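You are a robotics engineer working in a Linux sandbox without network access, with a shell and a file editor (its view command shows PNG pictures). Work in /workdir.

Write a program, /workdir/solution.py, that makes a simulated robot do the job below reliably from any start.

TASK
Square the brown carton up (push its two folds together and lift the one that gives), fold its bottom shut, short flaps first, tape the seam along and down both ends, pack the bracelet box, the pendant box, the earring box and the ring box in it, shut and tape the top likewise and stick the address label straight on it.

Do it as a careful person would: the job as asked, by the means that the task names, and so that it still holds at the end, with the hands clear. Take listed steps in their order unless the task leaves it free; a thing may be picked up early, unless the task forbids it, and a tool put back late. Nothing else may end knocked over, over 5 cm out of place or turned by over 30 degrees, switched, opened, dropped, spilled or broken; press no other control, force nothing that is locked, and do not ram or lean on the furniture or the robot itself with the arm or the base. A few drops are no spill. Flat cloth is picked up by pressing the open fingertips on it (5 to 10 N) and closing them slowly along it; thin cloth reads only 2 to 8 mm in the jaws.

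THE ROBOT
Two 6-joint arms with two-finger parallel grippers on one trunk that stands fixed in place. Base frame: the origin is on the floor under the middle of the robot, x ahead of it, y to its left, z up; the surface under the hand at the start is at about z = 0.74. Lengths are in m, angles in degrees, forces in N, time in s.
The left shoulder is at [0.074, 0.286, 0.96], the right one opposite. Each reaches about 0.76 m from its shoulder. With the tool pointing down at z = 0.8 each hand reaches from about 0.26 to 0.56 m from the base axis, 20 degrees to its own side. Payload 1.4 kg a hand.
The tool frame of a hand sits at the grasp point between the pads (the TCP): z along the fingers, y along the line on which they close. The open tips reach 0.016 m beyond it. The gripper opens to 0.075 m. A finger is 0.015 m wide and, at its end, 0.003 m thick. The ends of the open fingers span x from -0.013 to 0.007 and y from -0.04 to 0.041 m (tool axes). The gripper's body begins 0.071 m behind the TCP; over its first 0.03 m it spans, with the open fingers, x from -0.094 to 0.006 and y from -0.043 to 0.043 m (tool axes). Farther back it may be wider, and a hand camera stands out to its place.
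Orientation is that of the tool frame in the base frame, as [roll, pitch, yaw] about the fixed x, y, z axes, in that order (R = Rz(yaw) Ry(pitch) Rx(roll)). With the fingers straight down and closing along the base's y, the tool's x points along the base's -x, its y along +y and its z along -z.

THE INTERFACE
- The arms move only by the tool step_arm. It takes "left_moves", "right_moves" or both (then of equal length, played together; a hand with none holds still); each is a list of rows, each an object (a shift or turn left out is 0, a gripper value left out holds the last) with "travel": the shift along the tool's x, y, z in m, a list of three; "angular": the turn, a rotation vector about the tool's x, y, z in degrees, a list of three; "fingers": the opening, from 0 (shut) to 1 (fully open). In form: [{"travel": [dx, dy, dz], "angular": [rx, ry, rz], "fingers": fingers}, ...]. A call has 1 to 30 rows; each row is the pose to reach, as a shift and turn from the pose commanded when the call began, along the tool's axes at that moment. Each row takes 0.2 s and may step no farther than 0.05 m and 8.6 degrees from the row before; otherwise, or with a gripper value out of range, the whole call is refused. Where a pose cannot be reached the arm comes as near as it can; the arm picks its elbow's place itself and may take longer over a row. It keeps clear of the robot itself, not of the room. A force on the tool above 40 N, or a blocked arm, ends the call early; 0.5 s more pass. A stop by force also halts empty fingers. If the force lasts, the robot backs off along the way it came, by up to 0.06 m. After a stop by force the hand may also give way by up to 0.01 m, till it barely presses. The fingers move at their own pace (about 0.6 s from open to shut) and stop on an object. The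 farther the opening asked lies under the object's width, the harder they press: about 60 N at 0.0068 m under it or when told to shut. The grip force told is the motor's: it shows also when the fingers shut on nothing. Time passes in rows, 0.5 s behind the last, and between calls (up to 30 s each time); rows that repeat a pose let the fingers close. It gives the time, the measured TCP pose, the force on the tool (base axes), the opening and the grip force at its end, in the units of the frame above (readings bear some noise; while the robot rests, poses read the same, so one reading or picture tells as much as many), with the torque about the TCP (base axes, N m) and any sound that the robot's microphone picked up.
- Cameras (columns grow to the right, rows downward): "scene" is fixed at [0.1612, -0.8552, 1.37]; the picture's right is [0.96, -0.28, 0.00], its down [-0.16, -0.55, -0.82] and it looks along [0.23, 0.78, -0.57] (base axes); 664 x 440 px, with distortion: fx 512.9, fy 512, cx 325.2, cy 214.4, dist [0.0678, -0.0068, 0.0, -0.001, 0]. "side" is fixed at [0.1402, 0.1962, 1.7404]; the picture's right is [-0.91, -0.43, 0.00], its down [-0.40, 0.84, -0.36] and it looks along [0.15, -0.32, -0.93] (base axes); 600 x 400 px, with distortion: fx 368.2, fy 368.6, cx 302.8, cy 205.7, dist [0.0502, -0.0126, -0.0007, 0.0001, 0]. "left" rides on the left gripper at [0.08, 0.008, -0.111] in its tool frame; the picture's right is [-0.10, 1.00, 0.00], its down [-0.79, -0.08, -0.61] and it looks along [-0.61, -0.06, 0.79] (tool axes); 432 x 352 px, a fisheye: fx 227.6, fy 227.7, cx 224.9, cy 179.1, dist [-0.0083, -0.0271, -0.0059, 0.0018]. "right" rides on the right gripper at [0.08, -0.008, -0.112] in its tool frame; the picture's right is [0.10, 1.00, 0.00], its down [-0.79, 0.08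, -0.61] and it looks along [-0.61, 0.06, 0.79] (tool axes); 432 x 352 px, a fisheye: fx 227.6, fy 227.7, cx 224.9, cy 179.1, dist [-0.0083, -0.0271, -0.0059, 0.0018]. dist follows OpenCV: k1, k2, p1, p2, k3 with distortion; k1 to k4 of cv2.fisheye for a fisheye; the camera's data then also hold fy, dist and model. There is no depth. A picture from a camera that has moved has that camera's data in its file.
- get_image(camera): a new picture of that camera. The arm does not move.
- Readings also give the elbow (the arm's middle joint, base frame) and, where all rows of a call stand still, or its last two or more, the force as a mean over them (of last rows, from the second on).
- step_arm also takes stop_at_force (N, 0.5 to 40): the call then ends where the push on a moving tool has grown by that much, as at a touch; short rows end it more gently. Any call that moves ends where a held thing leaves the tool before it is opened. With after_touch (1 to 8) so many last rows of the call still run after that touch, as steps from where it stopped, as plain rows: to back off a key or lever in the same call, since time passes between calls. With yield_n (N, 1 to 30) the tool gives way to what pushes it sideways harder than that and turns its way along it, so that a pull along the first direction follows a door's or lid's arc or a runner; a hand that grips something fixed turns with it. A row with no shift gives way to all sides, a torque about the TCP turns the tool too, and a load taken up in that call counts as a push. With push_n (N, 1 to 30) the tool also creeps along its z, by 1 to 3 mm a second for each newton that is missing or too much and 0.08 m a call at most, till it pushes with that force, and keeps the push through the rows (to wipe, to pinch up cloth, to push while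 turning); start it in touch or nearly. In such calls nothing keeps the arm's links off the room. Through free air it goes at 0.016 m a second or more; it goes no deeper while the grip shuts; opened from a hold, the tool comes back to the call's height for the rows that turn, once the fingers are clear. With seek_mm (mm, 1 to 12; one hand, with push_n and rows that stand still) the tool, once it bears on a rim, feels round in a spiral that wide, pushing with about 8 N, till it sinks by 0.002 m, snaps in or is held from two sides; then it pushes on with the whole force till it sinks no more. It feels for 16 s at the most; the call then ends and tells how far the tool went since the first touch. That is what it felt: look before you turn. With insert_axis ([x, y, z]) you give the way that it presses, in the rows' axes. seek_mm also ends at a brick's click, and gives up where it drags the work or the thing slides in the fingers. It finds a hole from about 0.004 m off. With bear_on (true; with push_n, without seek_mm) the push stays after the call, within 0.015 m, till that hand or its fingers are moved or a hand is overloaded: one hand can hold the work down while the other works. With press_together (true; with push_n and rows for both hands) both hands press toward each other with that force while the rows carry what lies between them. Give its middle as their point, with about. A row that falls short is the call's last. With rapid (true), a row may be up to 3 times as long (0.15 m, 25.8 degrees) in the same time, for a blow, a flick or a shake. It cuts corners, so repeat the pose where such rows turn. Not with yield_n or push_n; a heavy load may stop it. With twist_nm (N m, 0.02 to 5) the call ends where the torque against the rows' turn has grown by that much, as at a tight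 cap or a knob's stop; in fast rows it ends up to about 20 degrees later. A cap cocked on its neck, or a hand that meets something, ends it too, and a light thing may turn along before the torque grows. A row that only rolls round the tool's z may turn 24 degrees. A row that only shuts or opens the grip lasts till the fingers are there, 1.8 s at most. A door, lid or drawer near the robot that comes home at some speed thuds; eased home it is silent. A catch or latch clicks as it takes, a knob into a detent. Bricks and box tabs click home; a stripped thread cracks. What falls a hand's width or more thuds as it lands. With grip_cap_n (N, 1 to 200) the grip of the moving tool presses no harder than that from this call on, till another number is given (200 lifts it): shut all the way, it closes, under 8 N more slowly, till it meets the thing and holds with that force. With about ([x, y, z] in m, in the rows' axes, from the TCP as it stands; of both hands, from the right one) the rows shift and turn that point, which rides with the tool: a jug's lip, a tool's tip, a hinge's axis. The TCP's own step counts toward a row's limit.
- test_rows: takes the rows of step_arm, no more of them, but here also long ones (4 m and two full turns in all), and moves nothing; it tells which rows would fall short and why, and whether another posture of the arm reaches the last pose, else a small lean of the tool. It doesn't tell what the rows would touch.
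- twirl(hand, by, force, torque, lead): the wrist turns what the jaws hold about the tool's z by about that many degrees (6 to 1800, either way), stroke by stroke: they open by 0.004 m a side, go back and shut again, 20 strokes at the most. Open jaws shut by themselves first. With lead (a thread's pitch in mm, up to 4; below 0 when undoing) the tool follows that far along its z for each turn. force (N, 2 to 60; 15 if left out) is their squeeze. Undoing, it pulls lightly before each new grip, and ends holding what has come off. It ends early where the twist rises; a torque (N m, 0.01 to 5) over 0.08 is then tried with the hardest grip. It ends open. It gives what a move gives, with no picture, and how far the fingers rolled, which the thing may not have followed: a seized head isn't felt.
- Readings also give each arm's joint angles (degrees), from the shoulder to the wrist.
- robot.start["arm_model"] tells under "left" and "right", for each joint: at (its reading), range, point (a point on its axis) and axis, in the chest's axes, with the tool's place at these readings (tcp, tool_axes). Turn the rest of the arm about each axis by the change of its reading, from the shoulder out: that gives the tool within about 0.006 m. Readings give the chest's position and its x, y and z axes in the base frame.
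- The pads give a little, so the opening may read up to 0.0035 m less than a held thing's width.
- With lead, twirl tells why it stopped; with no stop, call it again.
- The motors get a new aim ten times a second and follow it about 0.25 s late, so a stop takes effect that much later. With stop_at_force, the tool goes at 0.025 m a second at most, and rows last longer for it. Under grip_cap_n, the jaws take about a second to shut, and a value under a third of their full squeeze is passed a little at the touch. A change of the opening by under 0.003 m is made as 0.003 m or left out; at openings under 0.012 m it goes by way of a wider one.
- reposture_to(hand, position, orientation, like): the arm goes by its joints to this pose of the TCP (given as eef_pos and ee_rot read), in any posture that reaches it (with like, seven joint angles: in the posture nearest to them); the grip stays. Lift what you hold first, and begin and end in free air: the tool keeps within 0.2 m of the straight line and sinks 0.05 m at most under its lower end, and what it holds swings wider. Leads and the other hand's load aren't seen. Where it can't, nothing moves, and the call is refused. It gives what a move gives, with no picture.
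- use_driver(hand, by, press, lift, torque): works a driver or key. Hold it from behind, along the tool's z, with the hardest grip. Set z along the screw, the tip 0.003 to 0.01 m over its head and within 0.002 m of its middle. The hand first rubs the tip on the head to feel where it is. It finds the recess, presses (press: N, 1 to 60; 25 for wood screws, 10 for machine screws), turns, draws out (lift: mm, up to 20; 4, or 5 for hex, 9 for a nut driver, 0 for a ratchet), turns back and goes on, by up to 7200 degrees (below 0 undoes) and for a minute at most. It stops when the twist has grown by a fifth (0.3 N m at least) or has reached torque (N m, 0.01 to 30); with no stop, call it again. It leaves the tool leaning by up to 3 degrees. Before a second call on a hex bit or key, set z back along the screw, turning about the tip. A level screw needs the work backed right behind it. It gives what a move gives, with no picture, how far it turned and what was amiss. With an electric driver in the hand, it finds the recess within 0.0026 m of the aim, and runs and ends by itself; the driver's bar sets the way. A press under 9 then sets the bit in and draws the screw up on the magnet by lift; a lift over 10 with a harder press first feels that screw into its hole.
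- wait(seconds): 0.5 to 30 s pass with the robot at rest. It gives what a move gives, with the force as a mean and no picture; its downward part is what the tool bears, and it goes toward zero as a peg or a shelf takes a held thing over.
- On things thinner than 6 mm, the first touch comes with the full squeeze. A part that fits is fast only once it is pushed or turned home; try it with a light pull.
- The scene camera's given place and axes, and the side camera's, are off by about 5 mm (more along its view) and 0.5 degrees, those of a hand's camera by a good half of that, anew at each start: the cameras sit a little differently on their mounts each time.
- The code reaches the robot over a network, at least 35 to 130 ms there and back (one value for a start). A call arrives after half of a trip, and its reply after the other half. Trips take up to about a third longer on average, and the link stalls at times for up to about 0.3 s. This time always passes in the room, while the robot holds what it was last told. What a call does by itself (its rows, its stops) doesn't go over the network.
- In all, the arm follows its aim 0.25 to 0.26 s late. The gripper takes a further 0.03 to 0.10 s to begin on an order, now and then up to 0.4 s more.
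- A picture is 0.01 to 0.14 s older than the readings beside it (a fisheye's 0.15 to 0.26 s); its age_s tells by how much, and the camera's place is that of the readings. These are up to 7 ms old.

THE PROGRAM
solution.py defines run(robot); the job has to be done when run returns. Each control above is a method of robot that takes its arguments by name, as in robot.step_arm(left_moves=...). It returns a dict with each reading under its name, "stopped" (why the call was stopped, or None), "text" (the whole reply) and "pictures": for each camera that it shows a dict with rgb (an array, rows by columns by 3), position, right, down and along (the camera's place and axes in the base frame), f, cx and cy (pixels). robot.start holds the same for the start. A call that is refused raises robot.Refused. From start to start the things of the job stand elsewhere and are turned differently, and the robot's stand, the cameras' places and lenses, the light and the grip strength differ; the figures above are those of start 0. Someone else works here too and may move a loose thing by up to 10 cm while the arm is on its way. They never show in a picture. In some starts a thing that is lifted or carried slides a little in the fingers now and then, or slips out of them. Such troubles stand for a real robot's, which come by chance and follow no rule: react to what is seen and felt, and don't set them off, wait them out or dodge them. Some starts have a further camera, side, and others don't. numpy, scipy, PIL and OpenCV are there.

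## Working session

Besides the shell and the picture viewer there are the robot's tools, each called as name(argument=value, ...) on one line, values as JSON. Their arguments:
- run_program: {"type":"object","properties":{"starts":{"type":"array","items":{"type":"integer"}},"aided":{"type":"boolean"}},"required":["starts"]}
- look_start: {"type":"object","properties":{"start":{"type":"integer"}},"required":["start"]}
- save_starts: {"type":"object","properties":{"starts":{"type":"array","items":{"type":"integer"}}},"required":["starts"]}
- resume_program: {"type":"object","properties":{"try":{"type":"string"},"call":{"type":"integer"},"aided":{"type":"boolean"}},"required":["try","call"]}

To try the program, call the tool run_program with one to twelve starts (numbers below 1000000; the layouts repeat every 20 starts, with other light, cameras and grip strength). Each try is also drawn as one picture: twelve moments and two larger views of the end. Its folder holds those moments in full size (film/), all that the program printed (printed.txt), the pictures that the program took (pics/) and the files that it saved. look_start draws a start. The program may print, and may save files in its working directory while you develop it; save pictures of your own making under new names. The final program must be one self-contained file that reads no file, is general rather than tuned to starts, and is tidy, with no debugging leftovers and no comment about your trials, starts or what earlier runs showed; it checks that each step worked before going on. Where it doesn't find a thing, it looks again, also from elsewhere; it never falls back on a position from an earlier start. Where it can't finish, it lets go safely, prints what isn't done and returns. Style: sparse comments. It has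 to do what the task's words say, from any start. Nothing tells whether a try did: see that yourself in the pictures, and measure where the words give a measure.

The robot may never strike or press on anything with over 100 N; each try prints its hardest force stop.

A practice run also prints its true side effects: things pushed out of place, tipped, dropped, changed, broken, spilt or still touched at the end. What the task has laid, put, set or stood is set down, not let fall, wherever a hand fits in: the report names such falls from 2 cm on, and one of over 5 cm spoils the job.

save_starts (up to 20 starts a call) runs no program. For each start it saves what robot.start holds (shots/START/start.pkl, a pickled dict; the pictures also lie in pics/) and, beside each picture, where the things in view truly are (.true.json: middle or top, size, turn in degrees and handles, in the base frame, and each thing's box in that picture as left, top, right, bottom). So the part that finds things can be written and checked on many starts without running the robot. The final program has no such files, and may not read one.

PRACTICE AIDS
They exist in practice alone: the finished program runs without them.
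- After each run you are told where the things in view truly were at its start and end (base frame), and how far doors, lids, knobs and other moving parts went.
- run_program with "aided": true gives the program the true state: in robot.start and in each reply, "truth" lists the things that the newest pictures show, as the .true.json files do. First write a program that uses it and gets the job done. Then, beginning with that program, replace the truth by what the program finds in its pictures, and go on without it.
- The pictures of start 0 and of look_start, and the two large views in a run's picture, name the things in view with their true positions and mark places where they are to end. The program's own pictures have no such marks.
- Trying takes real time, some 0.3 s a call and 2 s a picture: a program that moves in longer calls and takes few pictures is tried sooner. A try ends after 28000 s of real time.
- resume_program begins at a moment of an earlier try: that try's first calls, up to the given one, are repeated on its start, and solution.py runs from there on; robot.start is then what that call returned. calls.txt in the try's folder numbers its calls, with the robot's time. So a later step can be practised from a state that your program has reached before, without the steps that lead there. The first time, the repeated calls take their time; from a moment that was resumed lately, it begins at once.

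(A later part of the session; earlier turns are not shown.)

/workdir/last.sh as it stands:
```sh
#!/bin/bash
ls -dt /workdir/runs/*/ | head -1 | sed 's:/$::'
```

View /workdir/v/a.png

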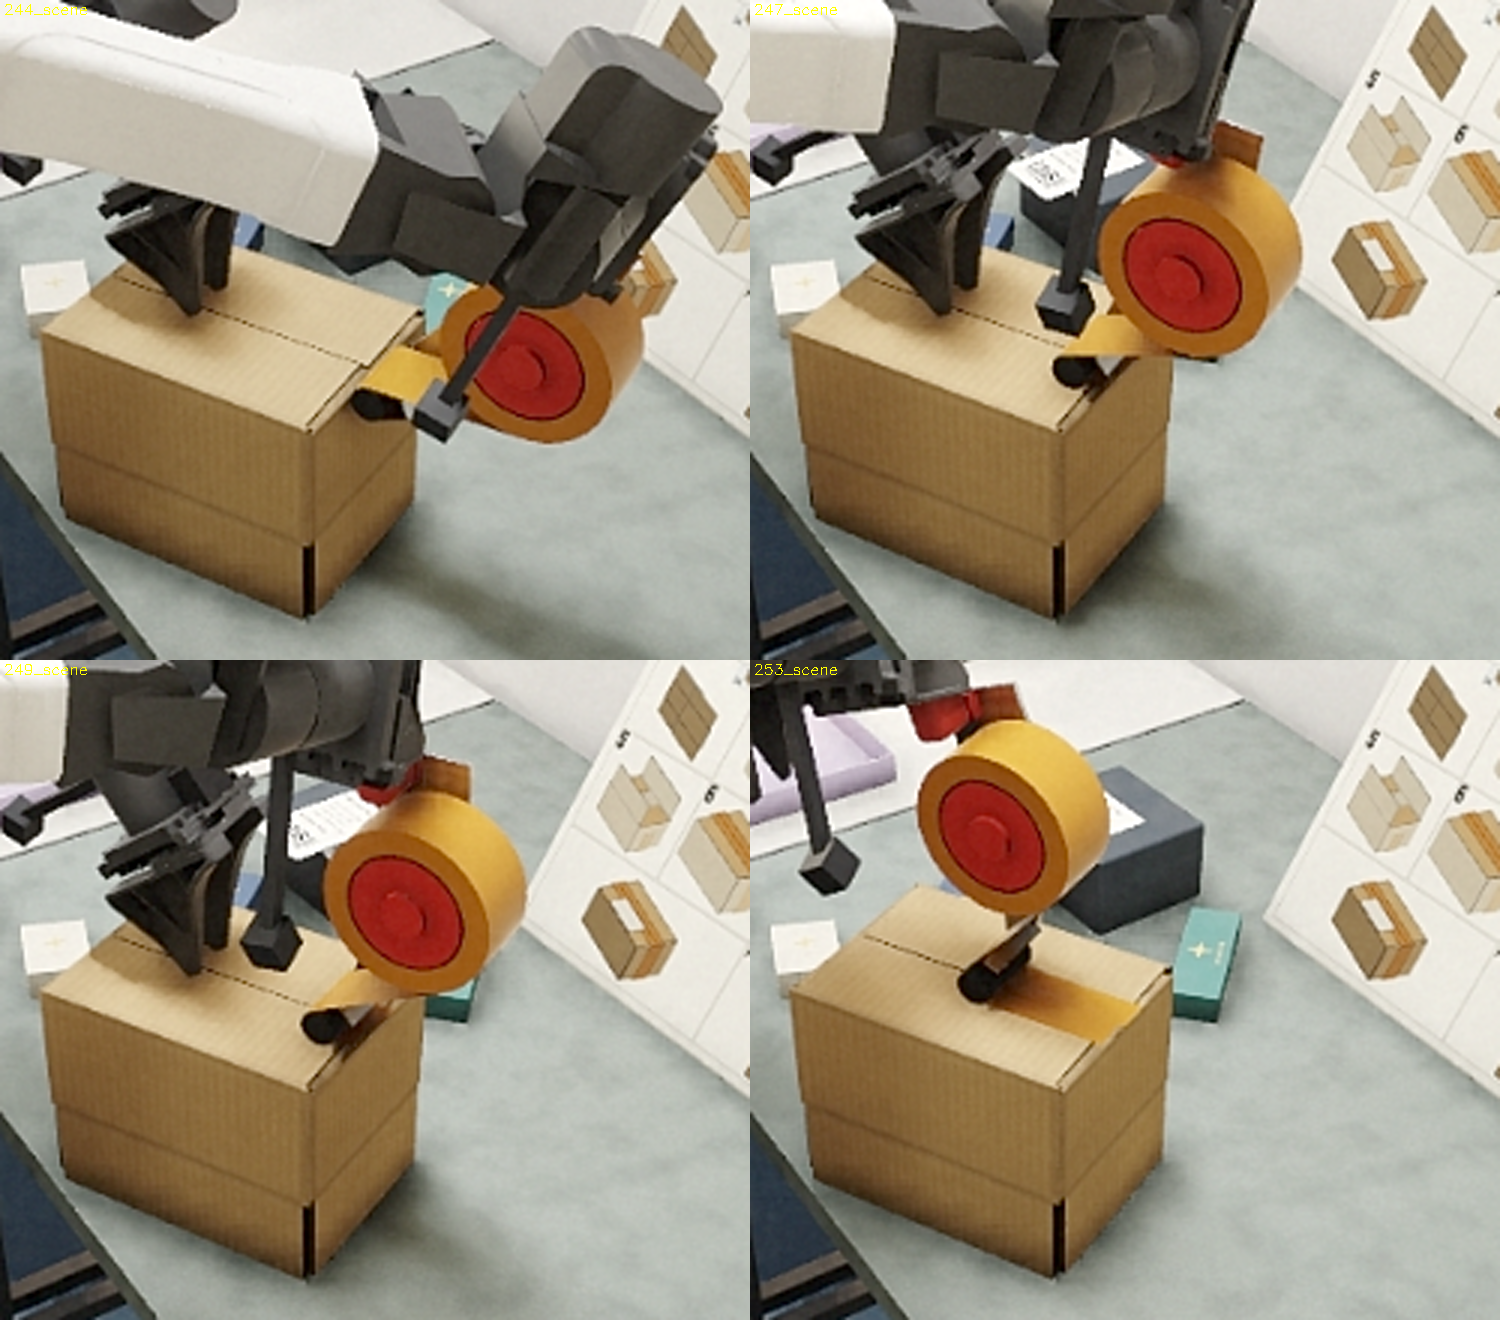

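```bash
cd /workdir; wc -l src/*.py; cat src/x.py; cat src/taping.py; cat src/dev.py; cat mk.sh rep.sh
```

```text
  155 src/arms.py
  196 src/base.py
   17 src/carton.py
  129 src/dev.py
  100 src/folding.py
  144 src/room.py
   57 src/survey.py
   25 src/taping.py
   55 src/turning.py
  160 src/vision.py
   20 src/x.py
   19 src/y.py
 1077 total
def run(robot):
    watchdog(900)
    A,e=restore(robot,'046_start17','ready'); S=e['S']; room=Room(A)
    def step(tag,x,z,gam,F=(0,0),speed=0.04,hold=2):
        T=roller_pose(S,x,z,gam)
        A.go(right=T,speed=speed,spin=20,hold=hold,push=dict(right=pressing(T,S[:3,:3]@vec(F[0],0,F[1]))))
        r=at(inv(S)@A.pose('right')@inv(G),ROLLER); print(tag,'roller',np.round(r*1000,1),'F',np.round(S[:3,:3].T@A.force('right')),A.reply['stopped'],A.width('right')); carton_truth(A)
        odd=[t for t in A.reply['truth'] if 'tape' in t['name'] and 'gun' not in t['name']]
        if odd: print(odd)
    A.go(left=A.told('left'),push=dict(left=-15*Z))
    step('near',0.135,-0.045,-65); A.correct('right')
    step('touch',0.116,-0.045,-65,(-4,0),hold=5)
    step('up',0.116,-0.02,-65,(-4,0),0.02)
    step('up',0.116,0.0,-65,(-4,0),0.02); snap(A,'scene')
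    step('edge',0.112,0.01,-75,(-3,-3),0.02)
    step('top',0.095,0.014,-85,(0,-10),0.02); snap(A,'scene')
    step('top',0.07,0.014,-90,(0,-14),0.02); snap(A,'scene')
    checkpoint(A,'top',S=S)
    A.go(left=[straddle(S,-0.04,0.04,35),straddle(S,-0.16,0.1,45)],push=dict(left=0*Z)); carton_truth(A)
    step('top',0.0,0.014,-110,(0,-14),0.03); snap(A,'scene','side')
ROLLER = vec(0.141, -0.05, 0)
G = tool((-0.05, -0.018, -0.002), turn(Y, -18) @ -Z, X)
GUN = np.vstack([skin([block((-0.153, -0.033), (-0.027, -0.009), (-0.015, 0.015))]),
                 skin([block((0.128, 0.154), (-0.063, -0.02), (-0.029, 0.029))]),
                 [(0.033 + 0.055 * np.cos(t), 0.0075 + 0.055 * np.sin(t), z) for t in np.radians(np.arange(0, 360, 20)) for z in (-0.029, 0, 0.029)]])


def gun_pose(c, s, p, gam):
    g = np.radians(gam)
    x, y = s * np.cos(g) + Z * np.sin(g), s * np.sin(g) - Z * np.cos(g)
    R = np.column_stack([x, y, np.cross(x, y)])
    return frame(R, c + s * p[0] + Z * p[1] - R @ ROLLER)


def roller_pose(S, x, z, gam):
    return gun_pose(S[:3, 3], -S[:3, 0], (-x, z), gam) @ G


def pressing(T, force):
    """The wrench at the TCP that gives a force at the roller."""
    return np.r_[force, np.cross(at(T @ inv(G), ROLLER) - T[:3, 3], force)]


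def straddle(S, x, z, lean):
    return fingertip(S, (x, 0, z), turn(Y, -lean) @ -Z, -X)

import pickle as _pk
np.set_printoptions(precision=4, suppress=True, linewidth=200)
CAM = {'right': frame(np.array([[0.10, 1.0, 0.0], [-0.79, 0.08, -0.61], [-0.61, 0.06, 0.79]]).T, (0.08, -0.008, -0.112)),
       'left': frame(np.array([[-0.10, 1.0, 0.0], [-0.79, -0.08, -0.61], [-0.61, -0.06, 0.79]]).T, (0.08, 0.008, -0.111))}
for _h in CAM: CAM[_h][:3, :3] = Rot.from_matrix(CAM[_h][:3, :3]).as_matrix()


def truth(A):
    return {t['name'].replace('brown carton ', ''): t for t in A.reply.get('truth', [])}


def st(A, tag='', hands=HANDS):
    s = f"[{A.reply['time']:.1f}] {tag} stop={A.reply['stopped']}"
    for h in hands:
        d = A.pose(h)[:3, 3] - A.told(h)[:3, 3]
        s += f" | {h[0]} p{np.round(A.pose(h)[:3,3],3)} lag{np.round(d*1000).astype(int)} {apart(A.pose(h),A.told(h))[1]:.1f}d F{np.round(A.force(h)).astype(int)} w{A.width(h)*1000:.1f}"
    for k in A.reply:
        if 'sound' in k or 'hear' in k or 'micro' in k: s += f" {k}:{A.reply[k]}"
    print(s)


def look_pose(hand, target, dist, direction, up):
    """tool pose whose camera looks at target along direction"""
    a = unit(direction); d = unit(-np.asarray(up, float) + a * np.dot(up, a))
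    return frame(np.column_stack([np.cross(d, a), d, a]), np.asarray(target) - a * dist) @ inv(CAM[hand])


def watchdog(seconds):
    import faulthandler
    faulthandler.dump_traceback_later(seconds, exit=True)


class Counted:
    def __init__(self, robot, calls=0):
        self._r, self.calls, self.start, self.Refused = robot, calls, robot.start, robot.Refused
    def __getattr__(self, name):
        f = getattr(self._r, name)
        def g(**kw):
            self.calls += 1
            r = f(**kw)
            if name != 'get_image':
                odd = [l for l in r['text'].split('\n') if not l.startswith(('time', 'left_', 'right_', 'chest', 'left joints', 'right joints', 'truth')) and l.strip()]
                if odd: print('   TEXT', self.calls, ' / '.join(odd)[:400])
            return r
        return g


def checkpoint(A, name, **extra):
    A.wait(0.5)
    d = {k: v for k, v in A.__dict__.items() if k not in ('robot', 'kin')}
    d['kin'] = {h: k.__dict__ for h, k in A.kin.items()}
    _pk.dump((d, extra, A.robot.calls), open(f'ck_{name}.pkl', 'wb'))
    print('CHECKPOINT', name, 'call', A.robot.calls)


def restore(robot, run, name):
    import glob
    d, extra, calls = _pk.load(open(glob.glob(f'/workdir/runs/{run}*/ck_{name}.pkl')[0], 'rb'))
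    A = Arms.__new__(Arms); A.__dict__.update(d); A.robot = Counted(robot, calls)
    A.kin = {}
    A.__dict__.setdefault('push', {h: np.zeros(6) for h in HANDS})
    A.__dict__.setdefault('trim', {h: np.zeros(6) for h in HANDS})
    A.__dict__.setdefault('load', dict.fromkeys(HANDS, (0.0, Z)))
    A.__dict__.setdefault('drag', {h: DRAG.copy() for h in HANDS})
    s0 = _pk.load(open('/workdir/shots/0/start.pkl', 'rb'))
    for h, k in d['kin'].items():
        A.kin[h] = Kinematics(s0['arm_model'][h], vec(0, 0, 0.96))
        if 'neck' in k: A.kin[h].__dict__.update(k)
    return A, extra


def angles(A):
    T = truth(A)
    s = ' '.join(f"{''.join(w[0] if w != 'back' else 'k' for w in n.split())}={t['now']:.0f}" for n, t in sorted(T.items()) if 'now' in t)
    c = T.get('brown carton')
    print('   ', s, '' if c is None else (c['centre'], c['yaw'], c['tilt']))


_LOG = open('log.txt', 'a', buffering=1) if '/runs/' in __import__('os').getcwd() else None
def print(*a, **k):
    __import__('builtins').print(*a, **k, file=_LOG)


def flat_truth(A):
    T=truth(A); c=vec(*T['inside']['top']); yaw=T['inside']['yaw']
    c=c+turn(Z,yaw)@Y*0.042
    return on_table(c[0],c[1],yaw)


def tip(F, p, z, x):
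    T = F @ tool(p, z, x)
    return shifted(T, -0.016 * T[:3, 2])


def snap(A, *cams):
    for c in cams or ('scene', 'side'):
        A.look(c)




def gun_truth(A):
    t = truth(A).get('red tape gun')
    print('    gun', None if t is None else {k: v for k, v in t.items() if k not in ('name', 'box')})


def carton_truth(A, show=True):
    T = truth(A)
    skew = T['right wall']['now'] if 'right wall' in T else T['left wall']['now'] if 'left wall' in T else 180 - T['back wall']['now']
    f = {e: [T.get(f'{w} {e} flap', {}).get('now', np.nan) for w in WALLS] for e in ('bottom', 'top')}
    M = plates(skew, np.nan_to_num(f['bottom']), np.nan_to_num(f['top'])); M['brown carton'] = M['front wall']
    names = [n for n in M if n in T]
    a = np.array([M[n][0][:3, 3] for n in names]); b = np.array([T[n]['centre'] for n in names])
    R = Rot.align_vectors(b - b.mean(0), a - a.mean(0))[0].as_matrix()
    F = frame(R, b.mean(0) - R @ a.mean(0)); err = np.abs(at(F, a) - b).max()
    F = getattr(A, 'M', np.eye(4)) @ F
    if show: print(f"    carton c{np.round(at(F,(0,0,0.0735)),3)} rpy{np.round(Rot.from_matrix(F[:3,:3]).as_euler('xyz',degrees=True),1)} skew {skew:.0f} bot{f['bottom']} top{f['top']} n{len(names)} err{err*1000:.1f}")
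    return F, skew


def centre_truth(A, show=True):
    F, t = carton_truth(A, show)
    return F @ frame(p=(0.07 * np.cos(np.radians(t)), 0, 0.0035 + 0.07 * np.sin(np.radians(t))))


def stand_truth(A, height):
    K = centre_truth(A); yaw = wrap(yaw_of(K) + 90, 180) - 90
    return frame(turn(Z, yaw), (*K[:2, 3], TABLE + height))
#!/bin/bash
# mk.sh part... : concatenates src parts into solution.py
cd /workdir; : > solution.py
for p in "$@"; do cat src/$p.py >> solution.py; echo >> solution.py; done
python3 -m py_compile solution.py
#!/bin/bash
D=$(/workdir/last.sh); date; echo $D; cat $D/log.txt | cut -c1-260; tail -5 $D/printed.txt; ls $D/pics/*.png | xargs -n1 basename | sed 's/.png//' | tr '\n' ' '
```

```bash
cd /workdir; cat src/base.py src/arms.py
```

```text
import numpy as np
import cv2
from scipy.optimize import least_squares
from scipy.sparse.csgraph import dijkstra
from scipy.spatial.transform import Rotation as Rot

TABLE = 0.74
X, Y, Z = np.eye(3)
HANDS = ('left', 'right')
STIFFNESS = np.array([95.0, 95.0, 95.0, 29.0, 14.0, 13.0])
PLAY = np.array([0.15, 0.1, 0.0, 0.2, 0.3, 0.35])
DRAG = np.array([[0.5, 0.97, 0.87, 0.93, 0.9, 0.85], [0.45, 1.25, 1.17, 1.0, 0.87, 0.75]])


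class Failed(Exception):
    pass


def vec(*a):
    return np.array(a, float)


def unit(v):
    return np.asarray(v, float) / np.linalg.norm(v)


def turn(axis, deg):
    return Rot.from_rotvec(unit(axis) * np.radians(deg)).as_matrix()


def rotvec(R):
    return Rot.from_matrix(R).as_rotvec(degrees=True)


def wrap(a, period=360.0):
    return (a + period / 2) % period - period / 2


def frame(R=np.eye(3), p=(0, 0, 0)):
    T = np.eye(4)
    T[:3, :3], T[:3, 3] = R, p
    return T


def inv(T):
    return frame(T[:3, :3].T, -T[:3, :3].T @ T[:3, 3])


def at(T, pts):
    return np.asarray(pts, float) @ T[:3, :3].T + T[:3, 3]


def shifted(T, d):
    return frame(T[:3, :3], T[:3, 3] + d)


def tool(p, z, x):
    """Tool pose with the fingers along z and the camera side towards x."""
    z = unit(z)
    x = unit(np.asarray(x, float) - z * np.dot(x, z))
    return frame(np.column_stack([x, np.cross(z, x), z]), p)


def down(p, yaw=0.0):
    return tool(p, -Z, turn(Z, yaw) @ -X)


def blend(A, B, s):
    w = Rot.from_matrix(A[:3, :3].T @ B[:3, :3]).as_rotvec()
    return frame(A[:3, :3] @ Rot.from_rotvec(w * s).as_matrix(), A[:3, 3] + s * (B[:3, 3] - A[:3, 3]))


def apart(A, B):
    return np.linalg.norm(A[:3, 3] - B[:3, 3]), np.linalg.norm(rotvec(A[:3, :3].T @ B[:3, :3]))


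class Kinematics:
    JOINTS = [0, 1, 3, 4, 5, 6]

    def __init__(self, model, chest):
        pick = lambda key: np.array(model[key], float)[self.JOINTS]
        self.q0, self.limits = pick('at'), pick('range')
        self.points = pick('point') + chest
        self.axes = np.array([unit(a) for a in pick('axis')])
        axes = Rot.from_matrix(np.array(model['tool_axes']).T).as_matrix()
        self.tcp = frame(axes, np.array(model['tcp']) + chest)
        self.cross = [np.cross(np.eye(3), a) for a in self.axes]
        level = vec(0, 0, 90, 0, 90, 0)
        p, T = self.joint_places(level), self.forward(level)
        self.shoulder, self.upper, self.fore, self.neck = p[1] - p[0], p[2, 2] - p[1, 2], p[3] - p[2], p[4, 0] - p[3, 0]
        self.hand = (T[:3, 3] - p[3] - self.neck * X) @ T[:3, :3]

    def chain(self, q):
        T, links = np.eye(4), []
        for K, p, a in zip(self.cross, self.points, np.radians(q - self.q0)):
            R = np.eye(3) + np.sin(a) * K + (1 - np.cos(a)) * K @ K
            T = T @ frame(R, p - R @ p)
            links.append(T)
        return links

    def forward(self, q):
        return self.chain(q)[-1] @ self.tcp

    def joint_places(self, q):
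        return np.array([at(L, p) for L, p in zip(self.chain(q), self.points)])

    def jacobian(self, q):
        links = self.chain(q)
        T = links[-1] @ self.tcp
        axes = np.array([L[:3, :3] @ a for L, a in zip(links, self.axes)])
        points = np.array([at(L, p) for L, p in zip(links, self.points)])
        return T, np.vstack([np.cross(axes, T[:3, 3] - points).T, axes.T])

    def posed(self, q):
        """Tool poses, and the places of shoulder, elbow, wrist bend and wrist, for joint angles of any leading shape."""
        q, side = np.radians(q)[..., None], self.axes[0, 2]
        bearing, lean, yaw, roll = side * q[..., 0, :], q[..., 1, :], side * (np.pi / 2 - q[..., 4, :]), side * q[..., 5, :]
        fore = lean + q[..., 2, :] - np.pi / 2
        pitch = fore + q[..., 3, :]
        out = X * np.cos(bearing) + Y * np.sin(bearing)
        along = lambda t: out * np.cos(t) - Z * np.sin(t)
        over = lambda t: along(t - np.pi / 2)
        shoulder = self.points[0] + out * self.shoulder[0] + Z * self.shoulder[2]
        elbow = shoulder + self.upper * over(lean)
        bend = elbow + self.fore[0] * along(fore) + self.fore[2] * over(fore)
        wrist = bend + self.neck * along(pitch)
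        z = along(pitch) * np.cos(yaw) + np.cross(Z, out) * np.sin(yaw)
        x = -over(pitch) * np.cos(roll) - np.cross(z, over(pitch)) * np.sin(roll)
        T = np.zeros(z.shape[:-1] + (4, 4))
        T[..., :3, :], T[..., 3, 3] = np.stack([x, np.cross(z, x), z, wrist + self.hand[0] * x + self.hand[2] * z], -1), 1
        links = [shoulder, elbow, bend - self.fore[0] * along(fore), bend, wrist, wrist + 0.05 * over(pitch)]
        return T, np.stack(links, -2)

    def solve(self, T, offset=0.0):
        """Joint angles for poses (any leading shape), and how many degrees are left to the nearest joint limit."""
        x, z = T[..., :3, 0], T[..., :3, 2]
        wrist = T[..., :3, 3] - self.hand[0] * x - self.hand[2] * z - self.points[0]
        bearing = np.arctan2(wrist[..., 1], wrist[..., 0])
        c, s = np.cos(bearing), np.sin(bearing)
        out, across = c * z[..., 0] + s * z[..., 1], c * z[..., 1] - s * z[..., 0]
        pitch, yaw = np.arctan2(-z[..., 2], out), np.arcsin(np.clip(across, -1, 1))
        up = np.stack([c * np.sin(pitch), s * np.sin(pitch), np.cos(pitch)], -1)
        roll = np.arctan2((T[..., :3, 1] * up).sum(-1), -(x * up).sum(-1))
        r = np.hypot(wrist[..., 0], wrist[..., 1]) - self.neck * np.cos(pitch) - self.shoulder[0]
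        h = wrist[..., 2] + self.neck * np.sin(pitch) - self.shoulder[2]
        a, b = self.upper, np.hypot(self.fore[0], self.fore[2])
        stretch = (r * r + h * h - a * a - b * b) / (2 * a * b)
        bend = np.arccos(np.clip(stretch, -1, 1))
        lean = np.arctan2(r, h) - np.arctan2(b * np.sin(bend), a + b * np.cos(bend))
        elbow = bend + np.arctan2(self.fore[2], self.fore[0])
        side = self.axes[0, 2]
        q = np.degrees(np.stack([side * bearing, lean, elbow, pitch - lean - elbow + np.pi / 2,
                                 np.pi / 2 - side * yaw, side * roll], -1))
        room = np.minimum(q - offset - self.limits[:, 0], self.limits[:, 1] - q + offset).min(-1)
        return q, np.minimum(room, (0.96 - stretch) * 100)


class View:
    """One picture with its camera model; T is the camera's pose (right, down, along)."""

    def __init__(self, pic):
        self.rgb = np.ascontiguousarray(pic['rgb'])
        R = np.column_stack([pic['right'], pic['down'], pic['along']])
        self.T = frame(Rot.from_matrix(R).as_matrix(), pic['position'])
        self.f = vec(pic['f'], pic.get('fy', pic['f']))
        self.c = vec(pic['cx'], pic['cy'])
        self.dist = np.array(pic.get('dist', np.zeros(5)), float)
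        self.fisheye = pic.get('model') == 'fisheye'

    def project(self, pts, T=None):
        p = at(inv(self.T if T is None else T), pts)
        k = self.dist
        if self.fisheye:
            r = np.maximum(np.hypot(p[..., 0], p[..., 1]), 1e-9)
            t = np.minimum(np.arctan2(r, p[..., 2]), 1.35)
            s = t * t
            xy = p[..., :2] * (t * (1 + s * (k[0] + s * (k[1] + s * (k[2] + s * k[3])))) / r)[..., None]
        else:
            x, y = (p[..., i] / np.maximum(p[..., 2], 1e-3) for i in (0, 1))
            s = np.minimum(x * x + y * y, 2.0)
            g = 1 + s * (k[0] + s * (k[1] + s * k[4]))
            xy = np.stack([x * g + 2 * k[2] * x * y + k[3] * (s + 2 * x * x),
                           y * g + 2 * k[3] * x * y + k[2] * (s + 2 * y * y)], -1)
        return xy * self.f + self.c

    def rays(self, px):
        xy = ((np.asarray(px, float) - self.c) / self.f).reshape(-1, 1, 2)
        undo = cv2.fisheye.undistortPoints if self.fisheye else cv2.undistortPoints
        xy = undo(xy, np.eye(3), self.dist).reshape(-1, 2)
        d = np.column_stack([xy, np.ones(len(xy))]) @ self.T[:3, :3].T
        return d / np.linalg.norm(d, axis=1, keepdims=True)

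    def on_level(self, px, z):
        d = self.rays(px)
        return self.T[:3, 3] + d * ((z - self.T[2, 3]) / d[:, 2:])

class Arms:
    """Moves the hands by true poses, making up for the joints' offsets, friction and softness."""

    def __init__(self, robot):
        self.robot, self.reply = robot, robot.start
        start = robot.start
        self.kin = {h: Kinematics(start['arm_model'][h], vec(*start['chest position'])) for h in HANDS}
        self.offset = {h: np.zeros(6) for h in HANDS}
        self.mount = {h: inv(self.read(h)) @ View(start['pictures'][h]).T for h in HANDS}
        self.fixed = {c: View(p).T for c, p in start['pictures'].items() if c not in HANDS}
        self.given = {**self.mount, **self.fixed}
        self.drag = {h: DRAG.copy() for h in HANDS}
        self.heading = {h: np.zeros(6) for h in HANDS}
        self.load = dict.fromkeys(HANDS, (0.0, Z))
        self.sent, self.aim, self.push, self.trim = {}, {}, {}, {}
        for hand in HANDS:
            self.rest(hand)

    def rest(self, hand):
        self.sent[hand] = self.read(hand)
        self.aim[hand] = self.joints(hand)
        self.push[hand] = np.zeros(6)
        self.trim[hand] = np.zeros(6)

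    def read(self, hand):
        R = Rot.from_euler('xyz', self.reply[hand + '_ee_rot'], degrees=True).as_matrix()
        return frame(R, self.reply[hand + '_eef_pos'])

    def motors(self, hand):
        return np.array(self.reply[hand + '_joint angles'])[Kinematics.JOINTS]

    def joints(self, hand):
        return self.motors(hand) + self.offset[hand] - PLAY * self.heading[hand]

    def pose(self, hand):
        return self.kin[hand].forward(self.joints(hand))

    def told(self, hand):
        return self.kin[hand].forward(self.aim[hand])

    def width(self, hand):
        return self.reply[hand + '_grip_width']

    def force(self, hand):
        return vec(*self.reply[hand + '_ft_force'])

    def look(self, camera):
        view = View(self.robot.get_image(camera=camera)['pictures'][camera])
        view.name = camera
        view.T = self.pose(camera) @ self.mount[camera] if camera in HANDS else self.fixed[camera]
        view.hands = {h: (self.joints(h), self.width(h)) for h in HANDS}
        return view

    def wait(self, seconds=0.5):
        self.reply = self.robot.wait(seconds=seconds)

    def solve(self, hand, goal):
        return self.kin[hand].solve(goal, self.offset[hand])

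    def commands(self, hand, path, push):
        """For each point of a joint path: the point, the joints' headings and the pose to ask of the motors."""
        kin, heading, reached, out = self.kin[hand], self.heading[hand], self.joints(hand), []
        for i, q in enumerate(path):
            moving = np.abs(q - reached) > 0.15
            heading, reached = np.where(moving, np.sign(q - reached), heading), np.where(moving, q, reached)
            self.trim[hand] = self.trim[hand] * np.exp(-np.abs(q - (path[i - 1] if i else self.aim[hand])).max() / 25)
            wrench = self.push[hand] + (push - self.push[hand]) * (i + 1) / len(path)
            T, J = kin.jacobian(q)
            weight, centre = self.load[hand]
            wrench = wrench + weight * np.r_[Z, np.cross(T[:3, :3] @ centre, Z)]
            motor = q - self.offset[hand] + self.trim[hand] + np.degrees(J.T @ wrench / STIFFNESS)
            motor += heading * (PLAY + np.where(heading > 0, *self.drag[hand]))
            out.append((q, heading, kin.forward(np.clip(motor, kin.limits[:, 0] + 0.5, kin.limits[:, 1] - 0.5))))
        self.push[hand] = push
        return out

    def play(self, paths, fingers=None, push=None, **options):
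        """Runs lists of joint angles, one a row; returns why the motion stopped, or None."""
        n = max(len(p) for p in paths.values())
        push = {h: np.r_[push[h], 0, 0, 0][:6] if push and h in push else self.push[h] for h in paths}
        plan = {h: self.commands(h, p + p[-1:] * (n - len(p)), push[h]) for h, p in paths.items()}
        rows, last = [], dict(self.sent)
        for i in range(n):
            parts = 1 + int(max(max(apart(last[h], plan[h][i][2]) / vec(0.048, 8.2)) for h in paths))
            rows += [{h: (*plan[h][i][:2], blend(last[h], plan[h][i][2], (k + 1) / parts)) for h in paths}
                     for k in range(parts)]
            last = {h: plan[h][i][2] for h in paths}
        while rows:
            count = len(rows) if len(rows) <= 30 else min(30, len(rows) - 6)
            count = next((i for i in range(1, count) for h in paths if apart(self.sent[h], rows[i][h][2])[1] > 160), count)
            now, rows = rows[:count], rows[count:]
            moves = {}
            for hand in paths:
                steps = [inv(self.sent[hand]) @ row[hand][2] for row in now]
                moves[hand + '_moves'] = [{'travel': D[:3, 3].tolist(), 'angular': rotvec(D[:3, :3]).tolist()}
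                                          for D in steps]
                if fingers and hand in fingers:
                    moves[hand + '_moves'][0]['fingers'] = float(np.clip(fingers[hand] / 0.075, 0, 1))
            self.reply = self.robot.step_arm(**moves, **options)
            for hand in paths:
                self.aim[hand], self.heading[hand], self.sent[hand] = now[-1][hand]
            stop = self.reply['stopped'] or next((k for k in self.reply if 'out of reach' in k), None)
            if stop:
                for hand in paths:
                    self.rest(hand)
                return stop
        return None

    def learn(self, hand, rate=0.25):
        """Refines the joints' friction from where a move through free air has ended."""
        error = np.clip((self.aim[hand] - self.joints(hand)) * self.heading[hand], -0.6, 0.6)
        self.drag[hand] += rate * error * np.array([self.heading[hand] > 0, self.heading[hand] < 0])

    def correct(self, *hands):
        """Carries what the last move through free air fell short by into the following moves."""
        for hand in hands:
            self.trim[hand] = self.trim[hand] + 0.8 * np.clip(self.aim[hand] - self.joints(hand), -2, 2)

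    def go(self, speed=0.2, spin=35.0, fingers=None, hold=0, **options):
        """Moves one or both hands through waypoints, side by side, at speed (m/s) and spin (deg/s)."""
        ways = {h: options.pop(h) for h in HANDS if h in options}
        ways = {h: [self.told(h)] + (list(w) if isinstance(w, list) else [w]) for h, w in ways.items()}
        legs = max(len(w) for w in ways.values()) - 1
        ways = {h: w + w[-1:] * (legs + 1 - len(w)) for h, w in ways.items()}
        cost = [max(max(apart(w[i], w[i + 1]) / vec(speed, spin)) for w in ways.values()) / 0.2 + 1e-6
                for i in range(legs)]
        ends = np.r_[0, np.cumsum(cost)]
        marks = np.interp(np.linspace(0, ends[-1], int(np.ceil(ends[-1])) + 1)[1:], ends, np.arange(legs + 1))
        index = np.minimum(marks.astype(int), legs - 1)
        paths = {}
        for hand, w in ways.items():
            path, room = self.solve(hand, np.array([blend(w[i], w[i + 1], s - i) for i, s in zip(index, marks)]))
            if room.min() < 0:
                print('MISS', hand, round(room.min(), 1), np.round(path[room.argmin()]))
            paths[hand] = list(path) + [path[-1]] * hold
        if fingers is not None and not isinstance(fingers, dict):
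            fingers = dict.fromkeys(ways, fingers)
        return self.play(paths, fingers, **options)

    def swing(self, rate=40.0, fingers=None, hold=0, **goals):
        """Moves straight in joint space to joint angles, or through a list of them."""
        paths = {}
        for hand, way in goals.items():
            path = [self.aim[hand]]
            for q in way if isinstance(way, list) else [way]:
                n = 1 + int(np.abs((q - path[-1]) * vec(1.3, 1.3, 1, 1, 1, 0.8)).max() / rate / 0.2)
                path += list(np.linspace(path[-1], q, n + 1)[1:])
            paths[hand] = path[1:] + path[-1:] * hold
        if fingers is not None and not isinstance(fingers, dict):
            fingers = dict.fromkeys(goals, fingers)
        return self.play(paths, fingers)

    def grip(self, hand, opening, **options):
        return self.play({hand: [self.aim[hand]]}, {hand: opening}, **options)
```

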